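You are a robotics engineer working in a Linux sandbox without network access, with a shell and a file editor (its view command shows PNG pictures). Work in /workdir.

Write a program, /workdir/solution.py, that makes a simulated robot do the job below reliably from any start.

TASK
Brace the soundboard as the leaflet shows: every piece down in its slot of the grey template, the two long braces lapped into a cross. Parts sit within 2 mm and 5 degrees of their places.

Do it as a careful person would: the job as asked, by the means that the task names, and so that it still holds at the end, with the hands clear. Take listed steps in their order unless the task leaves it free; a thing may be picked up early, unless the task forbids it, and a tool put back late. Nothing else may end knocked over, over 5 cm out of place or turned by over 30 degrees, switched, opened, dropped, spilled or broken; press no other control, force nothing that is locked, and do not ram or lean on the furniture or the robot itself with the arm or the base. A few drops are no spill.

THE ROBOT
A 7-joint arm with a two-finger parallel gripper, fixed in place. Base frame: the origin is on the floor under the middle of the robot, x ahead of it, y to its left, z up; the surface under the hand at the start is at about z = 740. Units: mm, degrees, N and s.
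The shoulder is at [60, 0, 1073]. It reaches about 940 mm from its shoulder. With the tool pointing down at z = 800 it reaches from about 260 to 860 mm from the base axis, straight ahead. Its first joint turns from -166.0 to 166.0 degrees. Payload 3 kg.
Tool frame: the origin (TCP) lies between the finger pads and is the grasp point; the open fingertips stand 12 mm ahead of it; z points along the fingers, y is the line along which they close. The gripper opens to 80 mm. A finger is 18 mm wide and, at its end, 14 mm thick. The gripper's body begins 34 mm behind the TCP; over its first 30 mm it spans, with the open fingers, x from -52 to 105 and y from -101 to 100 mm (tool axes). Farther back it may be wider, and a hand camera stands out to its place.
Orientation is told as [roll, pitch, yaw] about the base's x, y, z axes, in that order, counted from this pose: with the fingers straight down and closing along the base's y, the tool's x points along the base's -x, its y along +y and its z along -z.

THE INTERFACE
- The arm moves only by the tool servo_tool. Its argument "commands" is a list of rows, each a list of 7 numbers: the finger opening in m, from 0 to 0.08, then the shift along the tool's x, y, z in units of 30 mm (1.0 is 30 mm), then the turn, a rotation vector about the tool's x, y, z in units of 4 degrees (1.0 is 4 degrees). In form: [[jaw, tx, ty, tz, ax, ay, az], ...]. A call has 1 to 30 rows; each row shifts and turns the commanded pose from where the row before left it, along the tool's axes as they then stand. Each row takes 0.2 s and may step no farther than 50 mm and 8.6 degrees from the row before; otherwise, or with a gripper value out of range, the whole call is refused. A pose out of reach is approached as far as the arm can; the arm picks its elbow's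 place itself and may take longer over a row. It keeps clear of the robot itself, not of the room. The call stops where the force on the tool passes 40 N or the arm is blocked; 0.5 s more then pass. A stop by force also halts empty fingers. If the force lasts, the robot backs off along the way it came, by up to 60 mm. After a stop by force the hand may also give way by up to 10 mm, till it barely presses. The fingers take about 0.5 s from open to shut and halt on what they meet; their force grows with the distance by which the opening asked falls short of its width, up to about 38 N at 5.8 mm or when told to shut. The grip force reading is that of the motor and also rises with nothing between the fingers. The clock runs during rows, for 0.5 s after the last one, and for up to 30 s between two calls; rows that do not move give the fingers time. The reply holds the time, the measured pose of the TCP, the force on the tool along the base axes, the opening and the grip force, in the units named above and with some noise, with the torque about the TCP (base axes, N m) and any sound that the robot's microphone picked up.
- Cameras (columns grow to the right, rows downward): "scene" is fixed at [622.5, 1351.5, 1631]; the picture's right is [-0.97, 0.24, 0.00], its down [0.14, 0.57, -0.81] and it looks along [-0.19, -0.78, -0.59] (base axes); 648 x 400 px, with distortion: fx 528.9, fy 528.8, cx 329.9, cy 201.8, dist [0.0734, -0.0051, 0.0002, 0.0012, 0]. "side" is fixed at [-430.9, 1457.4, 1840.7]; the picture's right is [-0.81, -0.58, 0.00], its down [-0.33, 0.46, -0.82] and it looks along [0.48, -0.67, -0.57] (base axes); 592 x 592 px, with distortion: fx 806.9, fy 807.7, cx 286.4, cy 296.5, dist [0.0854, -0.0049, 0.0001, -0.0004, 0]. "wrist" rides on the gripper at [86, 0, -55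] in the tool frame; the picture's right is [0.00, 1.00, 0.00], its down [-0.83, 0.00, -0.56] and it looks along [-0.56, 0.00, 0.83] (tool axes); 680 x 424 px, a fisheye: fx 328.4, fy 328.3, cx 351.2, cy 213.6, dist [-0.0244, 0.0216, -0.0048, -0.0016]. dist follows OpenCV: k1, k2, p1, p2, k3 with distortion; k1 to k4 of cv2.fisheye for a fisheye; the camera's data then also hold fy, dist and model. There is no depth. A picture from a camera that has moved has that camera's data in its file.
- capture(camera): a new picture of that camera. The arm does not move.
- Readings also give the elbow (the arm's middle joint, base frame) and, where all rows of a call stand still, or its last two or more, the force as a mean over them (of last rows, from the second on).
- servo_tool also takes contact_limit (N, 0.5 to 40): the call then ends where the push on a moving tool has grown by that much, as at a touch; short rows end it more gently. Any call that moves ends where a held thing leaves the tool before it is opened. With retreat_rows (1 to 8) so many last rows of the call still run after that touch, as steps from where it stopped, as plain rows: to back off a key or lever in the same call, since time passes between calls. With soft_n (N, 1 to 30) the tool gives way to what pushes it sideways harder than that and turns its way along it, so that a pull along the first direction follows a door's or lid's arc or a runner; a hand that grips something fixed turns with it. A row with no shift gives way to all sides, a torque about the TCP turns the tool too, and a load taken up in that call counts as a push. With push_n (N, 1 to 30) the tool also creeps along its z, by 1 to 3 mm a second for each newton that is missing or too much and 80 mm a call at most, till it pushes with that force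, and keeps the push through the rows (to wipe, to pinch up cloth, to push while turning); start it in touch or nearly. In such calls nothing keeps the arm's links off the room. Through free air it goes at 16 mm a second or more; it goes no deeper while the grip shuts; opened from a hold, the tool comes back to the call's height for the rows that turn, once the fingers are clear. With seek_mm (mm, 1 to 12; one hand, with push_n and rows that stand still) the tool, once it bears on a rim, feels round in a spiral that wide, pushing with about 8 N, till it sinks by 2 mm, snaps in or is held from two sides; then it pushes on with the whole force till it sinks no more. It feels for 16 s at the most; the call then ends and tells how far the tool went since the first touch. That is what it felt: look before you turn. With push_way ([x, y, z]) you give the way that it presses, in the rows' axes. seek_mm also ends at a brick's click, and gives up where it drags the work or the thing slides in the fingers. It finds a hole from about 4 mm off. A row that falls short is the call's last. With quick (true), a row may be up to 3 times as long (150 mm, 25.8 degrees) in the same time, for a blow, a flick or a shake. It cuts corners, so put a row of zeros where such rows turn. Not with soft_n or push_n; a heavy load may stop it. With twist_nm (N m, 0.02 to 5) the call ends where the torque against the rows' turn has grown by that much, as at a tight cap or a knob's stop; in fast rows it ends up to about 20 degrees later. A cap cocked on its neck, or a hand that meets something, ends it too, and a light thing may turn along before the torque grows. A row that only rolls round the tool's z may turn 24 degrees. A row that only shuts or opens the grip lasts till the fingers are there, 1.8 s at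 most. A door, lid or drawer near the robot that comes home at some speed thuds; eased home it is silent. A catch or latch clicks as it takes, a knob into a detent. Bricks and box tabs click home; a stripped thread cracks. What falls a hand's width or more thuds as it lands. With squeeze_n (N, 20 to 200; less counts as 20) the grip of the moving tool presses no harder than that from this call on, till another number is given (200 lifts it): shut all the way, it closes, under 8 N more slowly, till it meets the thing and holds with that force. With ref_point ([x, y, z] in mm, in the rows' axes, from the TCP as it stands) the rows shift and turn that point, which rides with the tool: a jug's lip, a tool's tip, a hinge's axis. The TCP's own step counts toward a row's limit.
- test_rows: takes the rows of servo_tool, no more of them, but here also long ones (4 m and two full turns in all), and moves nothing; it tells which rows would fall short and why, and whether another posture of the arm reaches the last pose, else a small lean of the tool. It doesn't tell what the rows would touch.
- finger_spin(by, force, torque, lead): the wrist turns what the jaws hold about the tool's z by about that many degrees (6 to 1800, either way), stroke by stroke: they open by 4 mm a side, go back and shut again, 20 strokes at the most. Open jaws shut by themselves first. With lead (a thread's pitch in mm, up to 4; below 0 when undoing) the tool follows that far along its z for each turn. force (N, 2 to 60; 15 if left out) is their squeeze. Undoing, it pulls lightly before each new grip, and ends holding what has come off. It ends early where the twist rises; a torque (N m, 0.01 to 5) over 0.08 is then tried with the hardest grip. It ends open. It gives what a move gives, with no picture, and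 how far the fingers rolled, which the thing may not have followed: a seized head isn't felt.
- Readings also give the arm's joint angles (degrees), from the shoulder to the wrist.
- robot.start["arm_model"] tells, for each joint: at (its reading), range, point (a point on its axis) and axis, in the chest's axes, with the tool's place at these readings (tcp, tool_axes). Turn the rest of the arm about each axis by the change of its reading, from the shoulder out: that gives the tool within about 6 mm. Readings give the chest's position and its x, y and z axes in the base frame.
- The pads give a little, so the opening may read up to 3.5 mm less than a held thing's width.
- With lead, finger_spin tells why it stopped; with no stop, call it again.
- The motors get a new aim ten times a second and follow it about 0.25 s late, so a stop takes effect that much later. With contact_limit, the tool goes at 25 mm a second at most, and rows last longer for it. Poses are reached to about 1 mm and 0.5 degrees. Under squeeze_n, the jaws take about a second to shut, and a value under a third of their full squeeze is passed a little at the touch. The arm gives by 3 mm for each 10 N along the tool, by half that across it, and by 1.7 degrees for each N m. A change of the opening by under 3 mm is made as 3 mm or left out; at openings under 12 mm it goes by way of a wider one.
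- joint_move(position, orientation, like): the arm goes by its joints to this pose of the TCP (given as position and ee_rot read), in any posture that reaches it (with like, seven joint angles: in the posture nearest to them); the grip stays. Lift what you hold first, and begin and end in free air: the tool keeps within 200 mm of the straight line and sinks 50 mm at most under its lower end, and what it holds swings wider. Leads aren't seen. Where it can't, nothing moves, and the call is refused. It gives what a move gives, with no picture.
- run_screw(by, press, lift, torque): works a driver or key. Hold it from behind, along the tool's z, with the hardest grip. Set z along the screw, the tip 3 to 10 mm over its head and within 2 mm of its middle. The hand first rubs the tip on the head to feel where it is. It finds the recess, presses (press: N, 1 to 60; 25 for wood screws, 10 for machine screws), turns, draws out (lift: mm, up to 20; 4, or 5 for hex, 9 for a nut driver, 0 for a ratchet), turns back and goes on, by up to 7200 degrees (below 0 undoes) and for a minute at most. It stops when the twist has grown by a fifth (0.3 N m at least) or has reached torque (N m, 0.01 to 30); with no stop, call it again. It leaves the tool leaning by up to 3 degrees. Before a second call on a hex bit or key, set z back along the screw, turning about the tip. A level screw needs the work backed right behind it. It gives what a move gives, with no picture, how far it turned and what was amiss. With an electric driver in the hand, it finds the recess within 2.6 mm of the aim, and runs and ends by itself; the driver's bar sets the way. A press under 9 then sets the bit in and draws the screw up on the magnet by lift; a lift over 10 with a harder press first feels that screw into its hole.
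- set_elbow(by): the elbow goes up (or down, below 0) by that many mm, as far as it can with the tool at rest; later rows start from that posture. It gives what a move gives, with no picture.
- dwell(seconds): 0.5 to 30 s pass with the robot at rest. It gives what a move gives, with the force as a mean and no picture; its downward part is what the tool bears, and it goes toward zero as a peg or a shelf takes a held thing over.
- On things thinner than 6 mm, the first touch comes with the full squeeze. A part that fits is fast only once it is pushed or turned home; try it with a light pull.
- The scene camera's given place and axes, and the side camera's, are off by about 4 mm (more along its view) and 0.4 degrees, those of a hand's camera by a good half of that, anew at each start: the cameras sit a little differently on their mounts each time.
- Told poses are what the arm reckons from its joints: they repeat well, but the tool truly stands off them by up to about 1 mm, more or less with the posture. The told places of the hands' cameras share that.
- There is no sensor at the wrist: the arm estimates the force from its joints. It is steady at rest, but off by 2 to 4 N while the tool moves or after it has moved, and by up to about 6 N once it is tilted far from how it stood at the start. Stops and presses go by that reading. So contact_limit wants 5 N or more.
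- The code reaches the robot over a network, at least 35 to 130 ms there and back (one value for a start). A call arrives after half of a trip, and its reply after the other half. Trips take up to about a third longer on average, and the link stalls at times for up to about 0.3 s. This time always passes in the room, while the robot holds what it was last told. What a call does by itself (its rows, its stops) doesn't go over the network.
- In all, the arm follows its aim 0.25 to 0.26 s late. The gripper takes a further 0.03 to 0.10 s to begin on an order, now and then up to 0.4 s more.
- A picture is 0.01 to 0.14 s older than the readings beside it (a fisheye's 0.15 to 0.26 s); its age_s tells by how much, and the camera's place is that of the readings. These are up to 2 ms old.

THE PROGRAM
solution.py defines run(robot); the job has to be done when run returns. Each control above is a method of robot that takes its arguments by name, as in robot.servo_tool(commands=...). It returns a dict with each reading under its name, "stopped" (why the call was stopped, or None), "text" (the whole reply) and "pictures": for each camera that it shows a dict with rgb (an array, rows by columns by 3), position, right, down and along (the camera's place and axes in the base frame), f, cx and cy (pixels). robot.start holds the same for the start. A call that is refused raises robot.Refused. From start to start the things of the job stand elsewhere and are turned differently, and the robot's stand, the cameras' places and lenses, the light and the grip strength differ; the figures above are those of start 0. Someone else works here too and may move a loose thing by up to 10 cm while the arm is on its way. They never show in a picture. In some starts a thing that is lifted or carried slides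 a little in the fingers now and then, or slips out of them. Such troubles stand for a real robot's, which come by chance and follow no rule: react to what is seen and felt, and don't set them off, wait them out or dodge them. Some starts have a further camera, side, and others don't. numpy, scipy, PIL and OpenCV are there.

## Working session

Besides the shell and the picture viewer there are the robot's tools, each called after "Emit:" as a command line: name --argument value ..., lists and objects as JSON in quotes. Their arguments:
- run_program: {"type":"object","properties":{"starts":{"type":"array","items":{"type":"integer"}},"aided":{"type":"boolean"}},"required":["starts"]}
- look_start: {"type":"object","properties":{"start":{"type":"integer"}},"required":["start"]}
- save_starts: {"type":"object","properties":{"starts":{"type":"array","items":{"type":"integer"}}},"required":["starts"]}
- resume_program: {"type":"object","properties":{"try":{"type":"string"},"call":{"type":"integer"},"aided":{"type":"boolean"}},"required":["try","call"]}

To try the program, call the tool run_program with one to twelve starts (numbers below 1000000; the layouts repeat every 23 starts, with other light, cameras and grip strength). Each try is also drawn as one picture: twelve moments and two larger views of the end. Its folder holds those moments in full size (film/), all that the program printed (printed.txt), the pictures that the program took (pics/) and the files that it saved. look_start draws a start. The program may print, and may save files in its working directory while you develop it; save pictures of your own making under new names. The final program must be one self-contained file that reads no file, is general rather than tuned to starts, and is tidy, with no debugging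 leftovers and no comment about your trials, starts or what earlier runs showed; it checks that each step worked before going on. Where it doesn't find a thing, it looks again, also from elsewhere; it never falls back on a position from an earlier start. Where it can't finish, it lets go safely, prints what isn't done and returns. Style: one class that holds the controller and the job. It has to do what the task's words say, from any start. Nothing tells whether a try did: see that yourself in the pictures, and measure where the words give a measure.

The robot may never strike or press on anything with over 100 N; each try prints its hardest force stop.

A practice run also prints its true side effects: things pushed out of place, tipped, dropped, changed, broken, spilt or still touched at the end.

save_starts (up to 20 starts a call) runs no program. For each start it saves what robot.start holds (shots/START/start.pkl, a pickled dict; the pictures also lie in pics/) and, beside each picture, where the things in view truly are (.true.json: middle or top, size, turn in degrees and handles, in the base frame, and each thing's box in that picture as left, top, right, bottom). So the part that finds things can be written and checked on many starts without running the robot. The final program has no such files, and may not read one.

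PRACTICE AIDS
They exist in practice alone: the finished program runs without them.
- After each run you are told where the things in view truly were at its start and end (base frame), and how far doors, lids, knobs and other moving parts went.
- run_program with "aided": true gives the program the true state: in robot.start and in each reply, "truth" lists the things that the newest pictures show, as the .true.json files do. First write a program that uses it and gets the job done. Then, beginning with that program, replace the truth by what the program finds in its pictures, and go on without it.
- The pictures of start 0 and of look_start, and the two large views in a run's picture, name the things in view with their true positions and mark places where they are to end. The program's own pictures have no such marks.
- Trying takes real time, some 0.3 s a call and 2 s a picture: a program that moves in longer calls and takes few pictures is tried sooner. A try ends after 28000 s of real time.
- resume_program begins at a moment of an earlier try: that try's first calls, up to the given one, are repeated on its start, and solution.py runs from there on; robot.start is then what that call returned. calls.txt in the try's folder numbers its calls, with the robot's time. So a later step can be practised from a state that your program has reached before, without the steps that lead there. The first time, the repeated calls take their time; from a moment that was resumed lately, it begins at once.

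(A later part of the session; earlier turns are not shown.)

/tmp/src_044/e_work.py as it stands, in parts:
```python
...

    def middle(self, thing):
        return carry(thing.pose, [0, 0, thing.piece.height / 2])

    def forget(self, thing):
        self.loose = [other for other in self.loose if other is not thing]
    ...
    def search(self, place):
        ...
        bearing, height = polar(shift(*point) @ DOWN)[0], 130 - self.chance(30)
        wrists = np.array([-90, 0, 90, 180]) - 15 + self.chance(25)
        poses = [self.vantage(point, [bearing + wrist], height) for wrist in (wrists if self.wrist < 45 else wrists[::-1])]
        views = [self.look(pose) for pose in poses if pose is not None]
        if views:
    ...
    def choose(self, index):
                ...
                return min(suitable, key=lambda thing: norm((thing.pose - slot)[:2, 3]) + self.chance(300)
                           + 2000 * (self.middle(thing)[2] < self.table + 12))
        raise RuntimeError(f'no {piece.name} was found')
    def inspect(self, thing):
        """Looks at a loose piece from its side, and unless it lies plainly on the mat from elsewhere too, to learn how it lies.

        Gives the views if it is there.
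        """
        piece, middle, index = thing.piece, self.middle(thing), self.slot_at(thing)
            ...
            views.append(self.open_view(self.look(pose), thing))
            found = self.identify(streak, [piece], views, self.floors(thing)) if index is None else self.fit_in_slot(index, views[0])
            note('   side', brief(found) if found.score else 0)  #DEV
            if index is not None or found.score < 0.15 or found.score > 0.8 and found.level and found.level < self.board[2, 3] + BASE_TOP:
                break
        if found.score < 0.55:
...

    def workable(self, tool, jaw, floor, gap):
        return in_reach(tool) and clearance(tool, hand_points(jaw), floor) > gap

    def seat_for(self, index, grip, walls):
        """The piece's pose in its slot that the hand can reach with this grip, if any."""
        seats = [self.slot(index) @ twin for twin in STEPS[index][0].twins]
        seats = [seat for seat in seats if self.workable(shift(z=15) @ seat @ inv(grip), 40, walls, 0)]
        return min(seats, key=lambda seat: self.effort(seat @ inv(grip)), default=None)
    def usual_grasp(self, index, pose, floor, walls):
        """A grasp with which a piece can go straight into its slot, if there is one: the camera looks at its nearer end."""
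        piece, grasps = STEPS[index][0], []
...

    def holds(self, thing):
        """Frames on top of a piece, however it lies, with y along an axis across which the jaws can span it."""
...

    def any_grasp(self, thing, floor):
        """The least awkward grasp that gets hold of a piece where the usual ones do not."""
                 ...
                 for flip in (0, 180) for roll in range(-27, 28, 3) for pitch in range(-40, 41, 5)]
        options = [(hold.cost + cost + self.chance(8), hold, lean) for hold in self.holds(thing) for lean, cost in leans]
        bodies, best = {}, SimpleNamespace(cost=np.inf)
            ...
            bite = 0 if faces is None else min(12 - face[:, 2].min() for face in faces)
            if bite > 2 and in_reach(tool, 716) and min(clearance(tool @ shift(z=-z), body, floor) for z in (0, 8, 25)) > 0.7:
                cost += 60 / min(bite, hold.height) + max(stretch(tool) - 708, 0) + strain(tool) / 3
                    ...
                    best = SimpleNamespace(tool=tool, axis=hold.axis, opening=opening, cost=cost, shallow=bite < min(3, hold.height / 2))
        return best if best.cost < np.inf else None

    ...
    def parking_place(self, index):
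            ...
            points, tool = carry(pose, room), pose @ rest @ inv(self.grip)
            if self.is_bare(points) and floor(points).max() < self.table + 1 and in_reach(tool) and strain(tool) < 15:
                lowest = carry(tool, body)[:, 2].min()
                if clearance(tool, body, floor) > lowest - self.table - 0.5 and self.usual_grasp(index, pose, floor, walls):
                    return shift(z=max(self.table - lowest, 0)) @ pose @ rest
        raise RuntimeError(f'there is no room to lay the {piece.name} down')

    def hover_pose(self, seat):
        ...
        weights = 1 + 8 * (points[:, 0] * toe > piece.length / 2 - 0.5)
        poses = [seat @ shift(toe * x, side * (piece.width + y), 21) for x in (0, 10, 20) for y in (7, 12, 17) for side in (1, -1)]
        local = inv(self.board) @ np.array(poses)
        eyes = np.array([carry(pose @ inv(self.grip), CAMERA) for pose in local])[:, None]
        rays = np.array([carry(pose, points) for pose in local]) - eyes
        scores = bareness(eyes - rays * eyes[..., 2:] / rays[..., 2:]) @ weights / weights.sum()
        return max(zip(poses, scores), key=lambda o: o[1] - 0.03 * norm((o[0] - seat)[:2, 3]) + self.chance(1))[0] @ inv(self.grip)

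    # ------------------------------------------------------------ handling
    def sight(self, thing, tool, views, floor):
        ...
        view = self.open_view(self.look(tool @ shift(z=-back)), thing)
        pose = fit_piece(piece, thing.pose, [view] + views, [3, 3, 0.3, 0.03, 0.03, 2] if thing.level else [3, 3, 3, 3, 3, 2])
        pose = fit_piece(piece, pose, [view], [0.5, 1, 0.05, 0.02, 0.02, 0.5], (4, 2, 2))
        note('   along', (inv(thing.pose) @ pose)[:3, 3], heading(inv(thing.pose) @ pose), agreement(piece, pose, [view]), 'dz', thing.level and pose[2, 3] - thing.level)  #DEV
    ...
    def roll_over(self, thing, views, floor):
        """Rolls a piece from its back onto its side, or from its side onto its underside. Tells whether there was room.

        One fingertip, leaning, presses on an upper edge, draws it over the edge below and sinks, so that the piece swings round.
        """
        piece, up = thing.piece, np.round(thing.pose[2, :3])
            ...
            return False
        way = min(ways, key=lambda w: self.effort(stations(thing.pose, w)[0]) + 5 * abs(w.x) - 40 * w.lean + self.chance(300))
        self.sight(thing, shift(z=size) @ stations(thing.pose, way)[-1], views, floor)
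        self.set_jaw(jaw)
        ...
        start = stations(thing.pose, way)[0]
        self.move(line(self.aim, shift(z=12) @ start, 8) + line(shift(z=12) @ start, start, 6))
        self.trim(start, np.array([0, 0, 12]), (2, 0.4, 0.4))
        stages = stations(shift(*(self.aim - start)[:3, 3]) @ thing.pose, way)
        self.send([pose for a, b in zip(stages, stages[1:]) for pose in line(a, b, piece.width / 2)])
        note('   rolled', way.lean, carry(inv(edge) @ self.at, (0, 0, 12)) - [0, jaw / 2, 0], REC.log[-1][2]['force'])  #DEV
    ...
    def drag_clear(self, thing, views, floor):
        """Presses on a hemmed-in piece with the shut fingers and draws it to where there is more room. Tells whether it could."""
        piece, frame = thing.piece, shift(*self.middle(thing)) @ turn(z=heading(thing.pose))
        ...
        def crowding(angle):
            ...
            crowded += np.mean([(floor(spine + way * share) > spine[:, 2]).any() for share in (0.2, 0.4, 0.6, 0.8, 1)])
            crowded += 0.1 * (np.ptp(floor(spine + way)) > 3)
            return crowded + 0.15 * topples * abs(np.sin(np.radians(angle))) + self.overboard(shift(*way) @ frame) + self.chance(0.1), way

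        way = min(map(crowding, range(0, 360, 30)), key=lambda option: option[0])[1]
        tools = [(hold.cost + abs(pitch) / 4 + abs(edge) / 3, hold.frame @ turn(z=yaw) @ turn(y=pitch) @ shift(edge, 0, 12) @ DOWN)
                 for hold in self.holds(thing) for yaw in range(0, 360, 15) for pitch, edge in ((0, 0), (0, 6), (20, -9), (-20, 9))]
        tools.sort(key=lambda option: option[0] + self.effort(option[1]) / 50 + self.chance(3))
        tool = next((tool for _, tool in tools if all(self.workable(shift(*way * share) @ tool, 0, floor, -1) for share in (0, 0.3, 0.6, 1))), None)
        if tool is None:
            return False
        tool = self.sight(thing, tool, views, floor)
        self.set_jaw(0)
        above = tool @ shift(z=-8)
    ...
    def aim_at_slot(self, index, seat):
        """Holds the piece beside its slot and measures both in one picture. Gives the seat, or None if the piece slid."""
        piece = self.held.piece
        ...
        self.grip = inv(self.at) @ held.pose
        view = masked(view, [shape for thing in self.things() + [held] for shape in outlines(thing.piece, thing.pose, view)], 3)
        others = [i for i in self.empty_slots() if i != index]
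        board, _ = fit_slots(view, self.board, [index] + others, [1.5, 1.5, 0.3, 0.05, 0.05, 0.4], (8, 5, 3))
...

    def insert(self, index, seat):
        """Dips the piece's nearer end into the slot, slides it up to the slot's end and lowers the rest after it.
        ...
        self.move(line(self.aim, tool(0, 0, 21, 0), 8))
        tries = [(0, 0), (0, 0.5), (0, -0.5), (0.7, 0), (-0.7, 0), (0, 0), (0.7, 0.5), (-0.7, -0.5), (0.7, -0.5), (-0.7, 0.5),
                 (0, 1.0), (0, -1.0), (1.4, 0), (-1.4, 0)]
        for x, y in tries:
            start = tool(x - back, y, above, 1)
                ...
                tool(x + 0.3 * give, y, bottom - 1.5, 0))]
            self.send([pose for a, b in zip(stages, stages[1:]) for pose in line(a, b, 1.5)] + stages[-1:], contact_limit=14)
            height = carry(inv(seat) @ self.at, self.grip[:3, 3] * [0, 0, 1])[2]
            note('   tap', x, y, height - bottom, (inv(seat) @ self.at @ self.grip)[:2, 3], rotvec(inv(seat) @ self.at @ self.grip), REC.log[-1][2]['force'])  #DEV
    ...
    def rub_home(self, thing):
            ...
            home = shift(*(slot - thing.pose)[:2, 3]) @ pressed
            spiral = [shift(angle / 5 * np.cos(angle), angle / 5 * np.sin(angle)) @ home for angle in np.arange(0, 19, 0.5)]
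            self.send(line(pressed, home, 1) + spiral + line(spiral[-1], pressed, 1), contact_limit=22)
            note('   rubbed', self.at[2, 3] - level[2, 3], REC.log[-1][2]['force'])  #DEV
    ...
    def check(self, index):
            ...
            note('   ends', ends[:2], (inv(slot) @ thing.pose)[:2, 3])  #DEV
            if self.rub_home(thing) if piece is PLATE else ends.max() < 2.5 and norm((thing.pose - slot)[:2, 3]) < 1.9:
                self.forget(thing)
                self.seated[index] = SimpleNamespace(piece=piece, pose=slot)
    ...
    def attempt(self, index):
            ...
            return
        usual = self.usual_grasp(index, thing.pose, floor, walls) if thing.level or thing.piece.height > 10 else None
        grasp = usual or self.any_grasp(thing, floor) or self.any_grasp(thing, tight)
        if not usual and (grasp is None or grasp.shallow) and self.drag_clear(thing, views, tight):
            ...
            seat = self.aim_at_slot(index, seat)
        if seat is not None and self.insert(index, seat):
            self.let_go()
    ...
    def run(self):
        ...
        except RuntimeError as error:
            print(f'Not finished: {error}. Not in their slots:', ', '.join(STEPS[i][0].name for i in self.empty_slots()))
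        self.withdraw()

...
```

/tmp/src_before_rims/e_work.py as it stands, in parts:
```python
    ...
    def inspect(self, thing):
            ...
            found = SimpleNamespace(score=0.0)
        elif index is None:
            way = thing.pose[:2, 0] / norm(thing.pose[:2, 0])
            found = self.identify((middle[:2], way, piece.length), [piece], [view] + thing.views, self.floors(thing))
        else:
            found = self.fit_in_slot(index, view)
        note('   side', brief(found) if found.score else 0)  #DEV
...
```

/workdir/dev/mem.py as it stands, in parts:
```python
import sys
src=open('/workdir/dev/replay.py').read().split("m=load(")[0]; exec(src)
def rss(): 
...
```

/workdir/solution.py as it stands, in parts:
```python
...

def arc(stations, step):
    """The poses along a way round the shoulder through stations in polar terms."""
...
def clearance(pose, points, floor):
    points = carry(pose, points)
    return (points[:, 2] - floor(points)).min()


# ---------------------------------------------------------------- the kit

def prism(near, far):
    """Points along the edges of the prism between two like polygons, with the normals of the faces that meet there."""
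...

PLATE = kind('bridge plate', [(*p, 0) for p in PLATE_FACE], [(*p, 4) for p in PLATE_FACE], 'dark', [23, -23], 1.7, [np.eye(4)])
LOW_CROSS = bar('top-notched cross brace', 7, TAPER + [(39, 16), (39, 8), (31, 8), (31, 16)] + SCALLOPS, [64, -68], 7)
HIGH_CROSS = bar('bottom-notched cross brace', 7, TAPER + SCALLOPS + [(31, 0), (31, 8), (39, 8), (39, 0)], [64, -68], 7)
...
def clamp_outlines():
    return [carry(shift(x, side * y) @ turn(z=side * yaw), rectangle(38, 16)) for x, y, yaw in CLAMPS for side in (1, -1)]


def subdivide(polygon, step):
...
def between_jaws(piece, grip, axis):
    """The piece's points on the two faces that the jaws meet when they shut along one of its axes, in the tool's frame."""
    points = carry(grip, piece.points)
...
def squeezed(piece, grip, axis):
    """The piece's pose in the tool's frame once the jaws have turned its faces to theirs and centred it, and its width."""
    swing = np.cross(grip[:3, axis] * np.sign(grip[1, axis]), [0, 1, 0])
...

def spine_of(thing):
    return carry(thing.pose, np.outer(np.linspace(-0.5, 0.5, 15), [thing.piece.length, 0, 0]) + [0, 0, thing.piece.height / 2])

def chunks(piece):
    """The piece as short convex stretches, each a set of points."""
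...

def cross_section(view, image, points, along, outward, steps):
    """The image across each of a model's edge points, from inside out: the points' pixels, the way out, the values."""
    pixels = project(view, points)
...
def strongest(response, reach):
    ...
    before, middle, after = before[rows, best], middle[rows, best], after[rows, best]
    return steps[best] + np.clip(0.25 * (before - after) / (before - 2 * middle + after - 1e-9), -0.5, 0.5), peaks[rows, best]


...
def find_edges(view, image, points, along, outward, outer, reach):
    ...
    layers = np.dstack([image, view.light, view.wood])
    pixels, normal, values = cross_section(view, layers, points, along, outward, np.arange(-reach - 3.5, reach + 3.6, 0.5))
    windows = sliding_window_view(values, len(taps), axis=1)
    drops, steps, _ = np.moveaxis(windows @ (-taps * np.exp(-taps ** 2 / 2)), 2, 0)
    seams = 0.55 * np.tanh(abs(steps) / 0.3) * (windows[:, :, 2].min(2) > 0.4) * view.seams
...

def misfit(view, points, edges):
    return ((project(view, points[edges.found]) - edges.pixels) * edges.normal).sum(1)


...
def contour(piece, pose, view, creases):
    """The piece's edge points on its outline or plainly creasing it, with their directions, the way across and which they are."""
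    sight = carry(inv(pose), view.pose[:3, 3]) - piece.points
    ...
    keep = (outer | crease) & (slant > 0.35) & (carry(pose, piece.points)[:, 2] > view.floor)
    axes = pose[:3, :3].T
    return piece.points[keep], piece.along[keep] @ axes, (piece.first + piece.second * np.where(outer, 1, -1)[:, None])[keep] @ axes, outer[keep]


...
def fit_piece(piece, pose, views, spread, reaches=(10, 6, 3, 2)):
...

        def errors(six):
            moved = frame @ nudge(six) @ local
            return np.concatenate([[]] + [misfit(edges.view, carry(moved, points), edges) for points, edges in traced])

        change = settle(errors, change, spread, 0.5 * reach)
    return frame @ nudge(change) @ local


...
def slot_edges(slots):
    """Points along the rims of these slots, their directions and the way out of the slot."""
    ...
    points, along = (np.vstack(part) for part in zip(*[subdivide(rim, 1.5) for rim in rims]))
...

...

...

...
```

```bash
cd /workdir; cat > /tmp/e1.py <<'E'
import sys; sys.path.insert(0,'/workdir/dev'); from ed import ed
ed('a',
"from contextlib import suppress\n","from contextlib import suppress\nfrom functools import reduce\n",
('def as_view(picture):','def project('),'''def as_view(picture):
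    pose = np.eye(4)
    pose[:3] = np.c_[picture['right'], picture['down'], picture['along'], picture['position']]
    rgb = cv2.GaussianBlur(picture['rgb'].astype(np.float32), (0, 0), 0.6) + 2
    return SimpleNamespace(lens=picture, told=pose, pose=pose, rgb=rgb, light=np.log(rgb[..., 1]),
                           clear=np.ones(rgb.shape[:2], np.uint8), floor=0.0, seams=False)


def tints(view):
    """The picture as log(red/green), log(blue/green) and log(green)."""
    return np.dstack([np.log(view.rgb[..., 0]) - view.light, np.log(view.rgb[..., 2]) - view.light, view.light])


''',
"""    colours = [np.clip(sample(cv2.blur(c, (3, 3)), pixels), -0.5, 0.5) * seen for c in (view.red, view.blue)]
""","""    colours = [np.clip(sample(cv2.blur(c, (3, 3)), pixels), -0.5, 0.5) * seen for c in cv2.split(tints(view))[:2]]
""")
ed('b',('def seen_from_above(','def axis_of('),'''def seen_from_above(views, name, grid, merge):
    """The views' maps of that name on a grid of points, merged into one; NaN where none of them shows anything."""
    def layer(view):
        pixels = project(view, grid)
        known = (sample(view.clear, pixels) > 0) & (norm(grid - view.pose[:3, 3], axis=2) < 620)
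        return np.where(known, sample(getattr(view, name), pixels), np.nan)

    return reduce(merge, map(layer, views))


''')
ed('c',"            colour = np.dstack([view.red, view.blue, view.light])\n","            colour = tints(view)\n",
"(view.red - grey[0] > 0.78)","(colour[..., 0] - grey[0] > 0.78)",
"        colour = np.dstack([view.red, view.blue, view.light])\n        self.colours = []\n","        colour, self.colours = tints(view), []\n")
ed('d',"mat = np.nan_to_num(np.fmax.reduce(seen_from_above(views, 'mat', grid)))\n","mat = np.nan_to_num(seen_from_above(views, 'mat', grid, np.fmax))\n",
"(np.nan_to_num(np.fmax.reduce(seen_from_above(views, 'mat', grid))) > 0.5)","(seen_from_above(views, 'mat', grid, np.fmax) > 0.5)",
"np.fmin.reduce(seen_from_above(open_views, tone, grid))","seen_from_above(open_views, tone, grid, np.fmin)")
E
python3 /tmp/e1.py; dev/build.sh final; python3 dev/mem.py 044_start200 900 | tail -9; grep -n -v '#DEV$' src/[a-e]_*.py | awk -F: '{l=$0; sub(/^[^:]*:[^:]*:/,"",l); if (length(l)>120) print substr($1,5,1) ":" $2 " (" length(l) ")"}' | tr '\n' ' '
```

```text
1625 solution.py
find_leaflet [243, 193, 243]
feel_template [311, 261, 321]
find_leaflet [311, 261, 321]
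find_bench [312, 261, 321]
find_pieces [301, 249, 381]
find_strays [310, 258, 381]
get_bearings [310, 258, 381]
review [311, 259, 381]
[311, 259, 381]
a:173 (127) a:227 (122) a:254 (123) a:264 (123) a:272 (127) b:21 (126) b:42 (123) b:74 (130) b:83 (145) b:145 (125) b:165 (125) b:222 (124) c:140 (132) c:178 (133) c:182 (136) c:195 (123) c:204 (121) c:216 (124) d:46 (129) d:47 (129) d:64 (125) d:80 (128) d:108 (138) d:135 (127) d:137 (131) d:140 (141) d:144 (135) d:146 (124) d:150 (123) d:162 (123) d:164 (122) d:172 (123) d:188 (122) d:200 (139) d:208 (122) d:215 (128) e:24 (123) e:46 (128) e:59 (133) e:61 (138) e:94 (124) e:121 (139) e:127 (121) e:141 (126) e:144 (137) e:166 (124) e:175 (131) e:180 (131) e:190 (126) e:235 (129) e:263 (126) e:279 (130) e:289 (138) e:292 (131) e:293 (132) e:295 (148) e:312 (122) e:327 (128) e:355 (126) e:365 (125) e:386 (124) e:436 (122) e:514 (121) 
```

```bash
cd /workdir; cat > /tmp/e2.py <<'E'
import sys; sys.path.insert(0,'/workdir/dev'); from ed import ed
ed('a',
"""PLATE = kind('bridge plate', [(*p, 0) for p in PLATE_FACE], [(*p, 4) for p in PLATE_FACE], 'dark', [23, -23], 1.7, [np.eye(4)])
""","""PLATE = kind('bridge plate', *([(*p, z) for p in PLATE_FACE] for z in (0, 4)), 'dark', [23, -23], 1.7, [np.eye(4)])
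""",
"""    return [carry(shift(x, side * y) @ turn(z=side * yaw), rectangle(38, 16)) for x, y, yaw in CLAMPS for side in (1, -1)]
""","""    return [carry(shift(x, side * y) @ turn(z=side * yaw), rectangle(38, 16))
            for x, y, yaw in CLAMPS for side in (1, -1)]
""",
"""The piece's points on the two faces that the jaws meet when they shut along one of its axes, in the tool's frame.""",
"""The piece's points on the two faces that the jaws meet when shut along one of its axes, in the tool's frame.""",
"""The piece's pose in the tool's frame once the jaws have turned its faces to theirs and centred it, and its width.""",
"""The piece's pose in the tool's frame once the jaws have squared and centred it, and its width.""",
('def spine_of(','def chunks('),'''def middle_of(thing):
    return carry(thing.pose, [0, 0, thing.piece.height / 2])


def spine_of(thing):
    return middle_of(thing) + np.outer(np.linspace(-0.5, 0.5, 15) * thing.piece.length, thing.pose[:3, 0])


def laid_on(floor, piece, rest, middle, way):
    """The pose that a piece takes when it is laid there."""
    x = np.arange(-piece.length / 2, piece.length / 2, 2)
    heights = floor(middle + np.outer(x, way))
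    slopes = np.linspace(-0.4, 0.4, 81)
    levels = (heights - np.outer(slopes, x)).max(1)
    best = (levels + abs(slopes)).argmin()
    yaw = np.degrees(np.arctan2(way[1], way[0]))
    return shift(*middle, levels[best]) @ turn(z=yaw) @ turn(y=-np.degrees(np.arctan(slopes[best]))) @ rest


def holds_on(thing):
    """Frames on top of a piece, however it lies, with y along an axis across which the jaws can span it."""
    piece, rotation = thing.piece, thing.pose[:3, :3]
    up = abs(rotation[2]).argmax()
    for axis in {0, 1, 2} - {up}:
        along = 3 - up - axis
        frame = np.eye(4)
        frame[:3, 1], frame[:3, 2] = np.eye(3)[axis], np.eye(3)[up] * np.sign(rotation[2, up])
        frame[:3, 0] = np.cross(frame[:3, 1], frame[:3, 2])
        points = carry(inv(frame), piece.points)
        middle, half = (points[:, 0].max() + points[:, 0].min()) / 2, np.ptp(points[:, 0]) / 2
        places = np.arange(0, 9, 4) if along else np.arange(0, 46 if piece is PLATE else half - 4, 5)
        for x in np.r_[places, -places[1:]]:
            near = points[abs(points[:, 0] - middle - x) < 8]
            (_, left, bottom), (_, right, top) = near.min(0), near.max(0)
            if right - left < 65:
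                spot = thing.pose @ frame @ shift(middle + x, (left + right) / 2, top - 2)
                yield SimpleNamespace(frame=spot, axis=axis, span=right - left, height=top - bottom,
                                      cost=abs(x) / 8 + 8 * (axis == 0))


''',
"""    return (points[:, 2] - floor(points)).min()
""","""    return (points[:, 2] - floor(points)).min()


def workable(tool, jaw, floor, gap):
    return in_reach(tool) and clearance(tool, hand_points(jaw), floor) > gap
""")
ed('b',
"def cross_section(","# ---------------------------------------------------------------- fitting shapes to pictures\n\ndef cross_section(",
"The image across each of a model's edge points, from inside out: the points' pixels, the way out, the values.","The image across each of a model's edge points, from inside out: the points' pixels, the way out, the values.",
"""    return steps[best] + np.clip(0.25 * (before - after) / (before - 2 * middle + after - 1e-9), -0.5, 0.5), peaks[rows, best]
""","""    between = np.clip(0.25 * (before - after) / (before - 2 * middle + after - 1e-9), -0.5, 0.5)
    return steps[best] + between, peaks[rows, best]
""",
"""    pixels, normal, values = cross_section(view, layers, points, along, outward, np.arange(-reach - 3.5, reach + 3.6, 0.5))
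""","""    pixels, normal, values = cross_section(view, layers, points, along, outward,
                                           np.arange(-reach - 3.5, reach + 3.6, 0.5))
""",
"The piece's edge points on its outline or plainly creasing it, with their directions, the way across and which they are.",
"The piece's points on its outline or on plain creases, their directions, the way across and which are outline.",
"""    axes = pose[:3, :3].T
    return piece.points[keep], piece.along[keep] @ axes, (piece.first + piece.second * np.where(outer, 1, -1)[:, None])[keep] @ axes, outer[keep]
""","""    across, axes = piece.first + piece.second * np.where(outer, 1, -1)[:, None], pose[:3, :3].T
    return piece.points[keep], piece.along[keep] @ axes, across[keep] @ axes, outer[keep]
""",
"""    rims = [carry(shift(x, y, -SLOT_DEPTH) @ turn(z=yaw), slot_rim(piece)) for piece, x, y, yaw in (STEPS[i] for i in slots)]
""","""    steps = [STEPS[index] for index in slots]
    rims = [carry(shift(x, y, -SLOT_DEPTH) @ turn(z=yaw), slot_rim(piece)) for piece, x, y, yaw in steps]
""",
"""    grey_outside = beside(view.wood, pixels, normal, np.zeros(len(points)), np.arange(-reach, reach + 0.1, 0.5) + 3).T < 0.35
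    offset, match = strongest((1 - (left + 100) / (contrast + 1)) * grey_outside, reach)
""","""    outside = beside(view.wood, pixels, normal, np.zeros(len(points)), np.arange(-reach, reach + 0.1, 0.5) + 3).T
    offset, match = strongest((1 - (left + 100) / (contrast + 1)) * (outside < 0.35), reach)
""",
"""    solid = (evidence > 0.55).astype(np.uint8)
    solid = cv2.dilate(cv2.erode(solid, np.ones((2, 2), np.uint8), anchor=(0, 0)), np.ones((2, 2), np.uint8), anchor=(1, 1))
""","""    square = np.ones((2, 2), np.uint8)
    solid = cv2.dilate(cv2.erode((evidence > 0.55).astype(np.uint8), square, anchor=(0, 0)), square, anchor=(1, 1))
""",
('    def layer(view):','def axis_of('),'''    def layer(view, band):
        pixels = project(view, band)
        known = (sample(view.clear, pixels) > 0) & (norm(band - view.pose[:3, 3], axis=2) < 620)
        return np.where(known, sample(getattr(view, name), pixels), np.nan)

    return np.vstack([reduce(merge, (layer(view, band) for view in views)) for band in np.array_split(grid, 8)])


''')
ed('c',
"""        for lean, extra in sorted(itertools.product((0, 10, 20, 30, 40, -15), (0, 25, 50, 90)), key=lambda o: abs(o[0]) + o[1] / 3):
""","""        options = itertools.product((0, 10, 20, 30, 40, -15), (0, 25, 50, 90))
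        for lean, extra in sorted(options, key=lambda option: abs(option[0]) + option[1] / 3):
""",
"""            for polygon, value in [(flat(BASE, BASE_TOP), 1), (flat(BASE, MAT_TOP), 1), (template_outline(5), 0), (sound_hole(), 1)]:
""","""            for polygon, value in [(flat(BASE, BASE_TOP), 1), (flat(BASE, MAT_TOP), 1), (template_outline(5), 0),
                                   (sound_hole(), 1)]:
""",
"""            view.spruce, view.pale = ((view.wood * (1 - on_oak * np.clip(x, 0, 1))).astype(np.float32) for x in (oaken, oaken - bright))
""","""            view.spruce = (view.wood * (1 - on_oak * np.clip(oaken, 0, 1))).astype(np.float32)
            view.pale = (view.wood * (1 - on_oak * np.clip(oaken - bright, 0, 1))).astype(np.float32)
""",
"Fits the template, and with it the camera's mount, to the slots in these views. Gives the share of rim found.",
"Fits the template and the camera's mount to the slots in these views. Gives the share of rim found.",
"""                return np.concatenate([misfit(edges.view, carry(self.board, points), edges) for points, edges in traced])
""","""                return misfits(self.board, traced)
""",
"""            likeness, board = max((spot_board(view, (-600, -1000), (1000, 1000), z, 8, range(0, 360, 8)) for view in views),
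                                  key=lambda match: match[0])
""","""            matches = [spot_board(view, (-600, -1000), (1000, 1000), z, 8, range(0, 360, 8)) for view in views]
            likeness, board = max(matches, key=lambda match: match[0])
""",
"""        over = self.vantage(carry(self.board, (-32, 0, 0)), [heading(self.board) + 90, heading(self.board) - 90], 40)
""","""        over = self.vantage(carry(self.board, (-32, 0, 0)), [heading(self.board) + 90, heading(self.board) - 90], 40)
        if over is None:
            raise RuntimeError('the template is out of reach')
""")
ed('b',
"""def misfit(view, points, edges):
    return ((project(view, points[edges.found]) - edges.pixels) * edges.normal).sum(1)
""",'''def misfits(pose, traced):
    """How many pixels a model's points lie off the edges that were found for them, with the model at this pose."""
    return np.concatenate([[]] + [((project(edges.view, carry(pose, points[edges.found])) - edges.pixels)
                                   * edges.normal).sum(1) for points, edges in traced])
''',
"""
        def errors(six):
            moved = frame @ nudge(six) @ local
            return np.concatenate([[]] + [misfit(edges.view, carry(moved, points), edges) for points, edges in traced])

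        change = settle(errors, change, spread, 0.5 * reach)
""","""        change = settle(lambda six: misfits(frame @ nudge(six) @ local, traced), change, spread, 0.5 * reach)
""",
('        points, edges = trace_slots(view, pivot','    return pivot @ nudge(change)'),
"""        points, edges = trace_slots(view, pivot @ nudge(change) @ local, slots, reach)
        change = settle(lambda six: misfits(pivot @ nudge(six) @ local, [(points, edges)]), change, spread, 0.4 * reach)
    board = pivot @ nudge(change) @ local
""",
"""    return pivot @ nudge(change) @ local, (abs(errors(change)) < 1).sum() / (edges.visible.sum() + 5)
""","""    return board, (abs(misfits(board, [(points, edges)])) < 1).sum() / (edges.visible.sum() + 5)
""")
ed('d',
"""                cv2.polylines(heights, [np.round(pixels * 8).astype(np.int32)], True, shape[0, 2], int(2 * grow / cell), shift=3)
        return lambda points: heights[tuple(np.clip(np.round(points[..., k] / cell + 750).astype(int), 0, 1499) for k in (1, 0))]
""","""                corners = np.round(pixels * 8).astype(np.int32)
                cv2.polylines(heights, [corners], True, shape[0, 2], int(2 * grow / cell), shift=3)

        def floor(points):
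            cells = np.clip(np.round(points[..., :2] / cell + 750).astype(int), 0, 1499)
            return heights[cells[..., 1], cells[..., 0]]

        return floor
""",
"""        shapes = [hull(project(view, carry(self.board, np.vstack([flat(c), flat(c, CLAMP_TOP)])))) for c in clamp_outlines()]
""","""        clamps = [np.vstack([flat(clamp), flat(clamp, CLAMP_TOP)]) for clamp in clamp_outlines()]
        shapes = [hull(project(view, carry(self.board, clamp))) for clamp in clamps]
""",
"""            for (width, front, back), weight in [((235, -25, 90), 1), ((235, 0, 90), 3), ((210, 0, 90), 0), ((210, 0, 40), -1)]:
""","""            for width, front, back, weight in [(235, -25, 90, 1), (235, 0, 90, 3), (210, 0, 90, 0), (210, 0, 40, -1)]:
""",
"""        self.strays = [hull_of(grid[labels == label] + [0, 0, 22]) for label in np.flatnonzero((boxes[:, 4] > 30) & (boxes[:, 4] < 2500))]
""","""        sizeable = np.flatnonzero((boxes[:, 4] > 30) & (boxes[:, 4] < 2500))
        self.strays = [hull_of(grid[labels == label] + [0, 0, 22]) for label in sizeable]
""",
('    def lay(self','    def fit_in_slot('),'''    def identify(self, streak, wanted, views, floors, evidence=None):
        """The piece and pose that suit a blob best, with how well the views bear them out."""
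        middle, way, length = streak
        views = sorted((view for view in views if shows(view, np.r_[middle, self.table])),
                       key=lambda view: norm(view.pose[:2, 3] - middle))[:4]
        close = bool(views and norm(views[0].pose[:3, 3] - np.r_[middle, self.table]) < 200)
        found = [SimpleNamespace(score=0.0)]
        for piece in wanted:
            spare = (piece.length - length) / 2
            slides = [0] if -12 < spare < 7 else []
            slides += [-spare, spare] if abs(spare) >= 7 and spare > -0.1 * piece.length else []
            for centre in (middle + slide * way for slide in slides):
                spine = centre + np.outer(np.linspace(-0.47, 0.47, 20) * piece.length, way)
                if evidence is None or (evidence(spine) < 0.3).mean() <= 0.2:
                    lies = ways_to_lie(piece, centre, way, floors, close)
                    found += [self.weigh(piece, laid, tilted, views, close) for laid, tilted in lies]
        return max(found, key=lambda thing: thing.score)

    def weigh(self, piece, laid, tilted, views, close):
        """Fits a piece to the views from one way of lying, and scores the fit; the unlikely ways score less."""
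        wholes = [view.whole for view in views] if close else views
        level = abs(laid[2, 0]) < 0.005 and not tilted
        spread = [9, 9, 0.3, 0.03, 0.03, 6] if level else [9, 9, 5, 10, 10, 6] if tilted else [9, 9, 3, 5, 3, 6]
        pose = fit_piece(piece, laid, wholes if tilted else views, spread, (18, 12, 7, 4, 2) if close else (7, 4, 2))
        score = (agreement(piece, pose, views) + agreement(piece, pose, wholes)) / 2
        score *= min(filling(piece, pose, views) + 0.1, 1)
        score += 0.08 * (piece.tone == 'dark') - (0.02 if close else 0.08) * (pose[2, 2] < 0.7) - 0.08 * tilted
        if close:
            rise = (pose - laid)[2] @ [0, 0, piece.height / 2, 1]
            score -= 0.05 * np.clip(-rise - 0.7, 0, 2) + 0.02 * max(abs(rise) - 6, 0)
        else:
            score -= 0.1 * sum(norm(place[:2] - pose[:2, 3]) < 12 for place in self.refuted)
        return SimpleNamespace(piece=piece, pose=pose, score=score, level=laid[2, 3] if level else None)

''',
"""        lifts = [(0, 0, 0), (0, 5, 5)] + [(x, 0, 5) for x in (1, 5, 10)] + [(1, 0, 13), (1, 20, 0)] * (piece is HIGH_CROSS)
""","""        lifts = [(0, 0, 0), (0, 5, 5), (1, 0, 5), (5, 0, 5), (10, 0, 5)]
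        lifts += [(1, 0, 13), (1, 20, 0)] if piece is HIGH_CROSS else []
""",
"""            start = self.slot(index) @ shift(side * x, 0, (a + b) / 2) @ turn(y=side * np.degrees((a - b) / piece.length))
""","""            tilt = side * np.degrees((a - b) / piece.length)
            start = self.slot(index) @ shift(side * x, 0, (a + b) / 2) @ turn(y=tilt)
""",
"The other cross brace while both are loose, since only a close look tells those apart; else the piece itself.",
"The other cross brace while both are loose, as only a close look tells those apart; else the piece itself.",
"""        return (self.terrain(self.loose, 2)(spine) > np.maximum(self.terrain([], 2)(spine), spine[:, 2] - 2)).mean() > 0.4
""","""        bottom = np.maximum(self.terrain([], 2)(spine), spine[:, 2] - 2)
        return (self.terrain(self.loose, 2)(spine) > bottom).mean() > 0.4
""",
"""        for tone, heights in itertools.product(('dark', 'pale'), (relief + 3, relief + 13, self.board[2, 3] + 7, relief + 22, relief + 3)):
            grid[..., 2] = heights
""","""        levels = relief + 3, relief + 13, self.board[2, 3] + 7, relief + 22, relief + 3
        for tone, level in itertools.product(('dark', 'pale'), levels):
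            grid[..., 2] = level
""",
('            found = [self.identify(streak, wanted, open_views',"                        self.clutter.append("),
"""
            def evidence(points):
                return sample(carved, (points[None] - low) / step)

            found = [self.identify(streak, wanted, open_views, floors, evidence)
                     for streak in streaks(np.where(on_mat, carved, 0), grid)]
            for thing in sorted((thing for thing in found if thing.score > 0.53), key=lambda thing: -thing.score):
                self.admit(thing)

    def admit(self, thing):
        \"\"\"Notes a piece that was seen, if one is missing and can lie there, and with the plate the rest under it.\"\"\"
        if not self.is_missing(thing.piece):
            thing.piece = self.look_alike(thing.piece)
        if self.is_missing(thing.piece) and not self.overlaps(thing) and not self.overboard(thing.pose, 3):
            self.loose.append(thing)
            if thing.piece is PLATE and abs(thing.pose[2, 3] - self.table - PLATE_REST.height) < 2 and not self.clutter:
""",
"                        self.clutter.append(","                self.clutter.append(")
ed('a','def holds_on(','''def ways_to_lie(piece, middle, way, floors, thorough):
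    """The poses in which a piece may lie there, each with whether uneven ground may have tilted it out of that pose."""
    lies = [laid_on(floor, piece, rest, middle, way)
            for floor in floors for rest in rests(piece) if thorough or rest[2, 2] > -0.5]
    if piece is PLATE:
        lies += [laid_on(floors[0], piece, shift(z=PLATE_REST.height) @ rest, middle, way) for rest in rests(piece)]
    around = carry(lies[0], subdivide(rectangle(piece.length + 6, piece.width + 6), 3)[0])
    tilts = [False, True] if thorough and np.ptp(floors[1](around)) > 2 else [False]
    return itertools.product({laid.tobytes(): laid for laid in lies}.values(), tilts)


def holds_on(''')
p='/workdir/src/e_work.py'; s=open(p).read()
s=s.replace('self.middle(','middle_of(').replace('self.workable(','workable(').replace('self.holds(','holds_on(').replace('self.insert(index, seat)','self.insert(seat)').replace('def insert(self, index, seat)','def insert(self, seat)')
open(p,'w').write(s)
ed('e',
('    def middle(self','    def forget('),'',
('    def workable(self','    def seat_for('),'',
('    def holds(self','    def any_grasp('),'',
"""        wrists = np.array([-90, 0, 90, 180]) - 15 + self.chance(25)
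        poses = [self.vantage(point, [bearing + wrist], height) for wrist in (wrists if self.wrist < 45 else wrists[::-1])]
""","""        wrists = np.array([-90, 0, 90, 180] if self.wrist < 45 else [180, 90, 0, -90]) - 15 + self.chance(25)
        poses = [self.vantage(point, [bearing + wrist], height) for wrist in wrists]
""",
'''        """Looks at a loose piece from its side, and unless it lies plainly on the mat from elsewhere too, to learn how it lies.

        Gives the views if it is there.
        """''','''        """Looks at a loose piece from its side to learn how it lies. Gives the views if it is there.

        Unless it lies plainly on the mat or in its slot, it is looked at from elsewhere too.
        """''',
"""            found = self.identify(streak, [piece], views, self.floors(thing)) if index is None else self.fit_in_slot(index, views[0])
""","""            if index is None:
                found = self.identify(streak, [piece], views, self.floors(thing))
            else:
                found = self.fit_in_slot(index, views[0])
""",
"""            if index is not None or found.score < 0.15 or found.score > 0.8 and found.level and found.level < self.board[2, 3] + BASE_TOP:
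""","""            plain = found.score > 0.8 and found.level and found.level < self.board[2, 3] + BASE_TOP
            if plain or index is not None or found.score < 0.15:
""",
"A grasp with which a piece can go straight into its slot, if there is one: the camera looks at its nearer end.",
"A grasp with which a piece can go straight into its slot, if any: the camera looks at its nearer end.",
"""        options = [(hold.cost + cost + self.chance(8), hold, lean) for hold in holds_on(thing) for lean, cost in leans]
""","""        options = [(hold.cost + cost + self.chance(8), hold, lean) for hold in holds_on(thing) for lean, cost in leans]
""",
('            if bite > 2 and in_reach(tool, 716)','        return best if'),
"""            if bite < 2 or not in_reach(tool, 716):
                continue
            cost += 60 / min(bite, hold.height) + max(stretch(tool) - 708, 0) + strain(tool) / 3
            if cost < best.cost and min(clearance(tool @ shift(z=-z), body, floor) for z in (0, 8, 25)) > 0.7:
                best = SimpleNamespace(tool=tool, axis=hold.axis, opening=opening, cost=cost,
                                       shallow=bite < min(3, hold.height / 2))
""",
"""            if self.is_bare(points) and floor(points).max() < self.table + 1 and in_reach(tool) and strain(tool) < 15:
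                lowest = carry(tool, body)[:, 2].min()
                if clearance(tool, body, floor) > lowest - self.table - 0.5 and self.usual_grasp(index, pose, floor, walls):
                    return shift(z=max(self.table - lowest, 0)) @ pose @ rest
""","""            if self.is_bare(points) and floor(points).max() < self.table + 1 and in_reach(tool) and strain(tool) < 15:
                over_mat = carry(tool, body)[:, 2].min() - self.table
                if clearance(tool, body, floor) > over_mat - 0.5 and self.usual_grasp(index, pose, floor, walls):
                    return shift(z=max(-over_mat, 0)) @ pose @ rest
""",
"""        poses = [seat @ shift(toe * x, side * (piece.width + y), 21) for x in (0, 10, 20) for y in (7, 12, 17) for side in (1, -1)]
""","""        poses = [seat @ shift(toe * x, side * (piece.width + y), 21)
                 for x in (0, 10, 20) for y in (7, 12, 17) for side in (1, -1)]
""",
"""        return max(zip(poses, scores), key=lambda o: o[1] - 0.03 * norm((o[0] - seat)[:2, 3]) + self.chance(1))[0] @ inv(self.grip)
""","""        scores += [self.chance(1) - 0.03 * norm((pose - seat)[:2, 3]) for pose in poses]
        return poses[scores.argmax()] @ inv(self.grip)
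""",
"""        pose = fit_piece(piece, thing.pose, [view] + views, [3, 3, 0.3, 0.03, 0.03, 2] if thing.level else [3, 3, 3, 3, 3, 2])
""","""        spread = [3, 3, 0.3, 0.03, 0.03, 2] if thing.level else [3, 3, 3, 3, 3, 2]
        pose = fit_piece(piece, thing.pose, [view] + views, spread)
""",
'''        """Rolls a piece from its back onto its side, or from its side onto its underside. Tells whether there was room.

        One fingertip, leaning, presses on an upper edge, draws it over the edge below and sinks, so that the piece swings round.
''','''        """Rolls a piece from its back onto its side, or from there onto its underside. Tells whether there was room.

        One leaning fingertip presses on an upper edge, draws it over the edge below and sinks: the piece swings round.
''',
"""        way = min(ways, key=lambda w: self.effort(stations(thing.pose, w)[0]) + 5 * abs(w.x) - 40 * w.lean + self.chance(300))
""","""        way = min(ways, key=lambda way: self.effort(stations(thing.pose, way)[0]) + 5 * abs(way.x) - 40 * way.lean
                  + self.chance(300))
""",
"Presses on a hemmed-in piece with the shut fingers and draws it to where there is more room. Tells whether it could.",
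"Presses on a hemmed-in piece with the shut fingers and draws it to more room. Tells whether it could.",
"""            crowded += 0.1 * (np.ptp(floor(spine + way)) > 3)
            return crowded + 0.15 * topples * abs(np.sin(np.radians(angle))) + self.overboard(shift(*way) @ frame) + self.chance(0.1), way
""","""            crowded += 0.1 * (np.ptp(floor(spine + way)) > 3) + 0.15 * topples * abs(np.sin(np.radians(angle)))
            return crowded + self.overboard(shift(*way) @ frame) + self.chance(0.1), way
""",
('        tools = [(hold.cost + abs(pitch)','        if tool is None:'),
"""        tools = [(hold.cost + abs(pitch) / 4 + abs(edge) / 3,
                  hold.frame @ turn(z=yaw) @ turn(y=pitch) @ shift(edge, 0, 12) @ DOWN)
                 for hold in holds_on(thing) for yaw in range(0, 360, 15)
                 for pitch, edge in ((0, 0), (0, 6), (20, -9), (-20, 9))]
        tools.sort(key=lambda option: option[0] + self.effort(option[1]) / 50 + self.chance(3))
        tool = next((tool for _, tool in tools
                     if all(workable(shift(*way * share) @ tool, 0, floor, -1) for share in (0, 0.3, 0.6, 1))), None)
""",
"Holds the piece beside its slot and measures both in one picture. Gives the seat, or None if the piece slid.",
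"Holds the piece beside its slot and measures both in one picture. Gives the seat, or None if it slid.",
"""        view = masked(view, [shape for thing in self.things() + [held] for shape in outlines(thing.piece, thing.pose, view)], 3)
""","""        shapes = [shape for thing in self.things() + [held] for shape in outlines(thing.piece, thing.pose, view)]
        view = masked(view, shapes, 3)
""",
"""        tries = [(0, 0), (0, 0.5), (0, -0.5), (0.7, 0), (-0.7, 0), (0, 0), (0.7, 0.5), (-0.7, -0.5), (0.7, -0.5), (-0.7, 0.5),
                 (0, 1.0), (0, -1.0), (1.4, 0), (-1.4, 0)]
""","""        tries = [(0, 0), (0, 0.5), (0, -0.5), (0.7, 0), (-0.7, 0), (0, 0), (0.7, 0.5), (-0.7, -0.5), (0.7, -0.5),
                 (-0.7, 0.5), (0, 1.0), (0, -1.0), (1.4, 0), (-1.4, 0)]
""",
"""            self.send([pose for a, b in zip(stages, stages[1:]) for pose in line(a, b, 1.5)] + stages[-1:], contact_limit=14)
""","""            self.send(path_through(stages, 1.5) + stages[-1:], contact_limit=14)
""",
"self.send([pose for a, b in zip(stages, stages[1:]) for pose in line(a, b, piece.width / 2)])","self.send(path_through(stages, piece.width / 2))",
"self.move(line(self.aim, shift(z=12) @ start, 8) + line(shift(z=12) @ start, start, 6))","self.move(line(self.aim, shift(z=12) @ start, 8) + line(shift(z=12) @ start, start, 6))",
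"""            spiral = [shift(angle / 5 * np.cos(angle), angle / 5 * np.sin(angle)) @ home for angle in np.arange(0, 19, 0.5)]
""","""            spiral = [shift(a / 5 * np.cos(a), a / 5 * np.sin(a)) @ home for a in np.arange(0, 19, 0.5)]
""",
"""            if self.rub_home(thing) if piece is PLATE else ends.max() < 2.5 and norm((thing.pose - slot)[:2, 3]) < 1.9:
""","""            down = ends.max() < 2.5 and norm((thing.pose - slot)[:2, 3]) < 1.9
            if self.rub_home(thing) if piece is PLATE else down:
""",
"""        usual = self.usual_grasp(index, thing.pose, floor, walls) if thing.level or thing.piece.height > 10 else None
""","""        usual = self.usual_grasp(index, thing.pose, floor, walls) if thing.level or thing.piece.height > 10 else None
""",
"""            print(f'Not finished: {error}. Not in their slots:', ', '.join(STEPS[i][0].name for i in self.empty_slots()))
""","""            left = ', '.join(STEPS[index][0].name for index in self.empty_slots())
            print(f'Not finished: {error}. Not in their slots: {left}.')
""")
ed('a','def arc(','''def path_through(stages, step):
    return [pose for a, b in zip(stages, stages[1:]) for pose in line(a, b, step)]


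def arc(''')
E
python3 /tmp/e2.py; dev/build.sh final; awk 'length>120 {print NR": "$0}' solution.py; python3 dev/replay.py 044
```

```text
1685 solution.py
1602:         roomy, tight, walls = self.terrain(self.things(thing), 2.4), self.terrain(self.things(thing), 1), self.terrain([])
044_start200 same 444 / 444 worst 0.0000 25s peak MB 351
044_start201 same 436 / 436 worst 0.0000 33s peak MB 352
044_start202 same 391 / 391 worst 0.0000 26s peak MB 357
044_start203 same 428 / 428 worst 0.0000 29s peak MB 359
044_start204 same 428 / 428 worst 0.0000 32s peak MB 360
044_start208 same 391 / 391 worst 0.0000 29s peak MB 360
044_start210 same 427 / 427 worst 0.0000 27s peak MB 360
```

```bash
cd /workdir; cat > /tmp/e3.py <<'E'
import sys; sys.path.insert(0,'/workdir/dev'); from ed import ed
ed('e',"""        roomy, tight, walls = self.terrain(self.things(thing), 2.4), self.terrain(self.things(thing), 1), self.terrain([])
""","""        others = self.things(thing)
        roomy, tight, walls = self.terrain(others, 2.4), self.terrain(others, 1), self.terrain([])
""",
"""            except RuntimeError as error:
                trouble, upset = error, True""","""            except (RuntimeError, ValueError) as error:         # a fit with nothing to go on raises ValueError
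                trouble, upset = error, True""")
ed('z',"        except RuntimeError as e:\n            if name in","        except (RuntimeError, ValueError) as e:\n            if isinstance(e, ValueError): print(traceback.format_exc()[-500:])\n            if name in")
E
python3 /tmp/e3.py; dev/build.sh; rm -rf runs/044_start20[5679] runs/044_start211; (for i in $(seq 1 150); do echo $(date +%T) $(free -m | awk '/Mem/{print $3,$7}') $(ps -eo rss,comm | awk '/python/{n++; s+=$1} END{print n, int(s/1024)}'); sleep 4; done > /tmp/mem.log 2>&1 &)
```

```text
1756 solution.py
```

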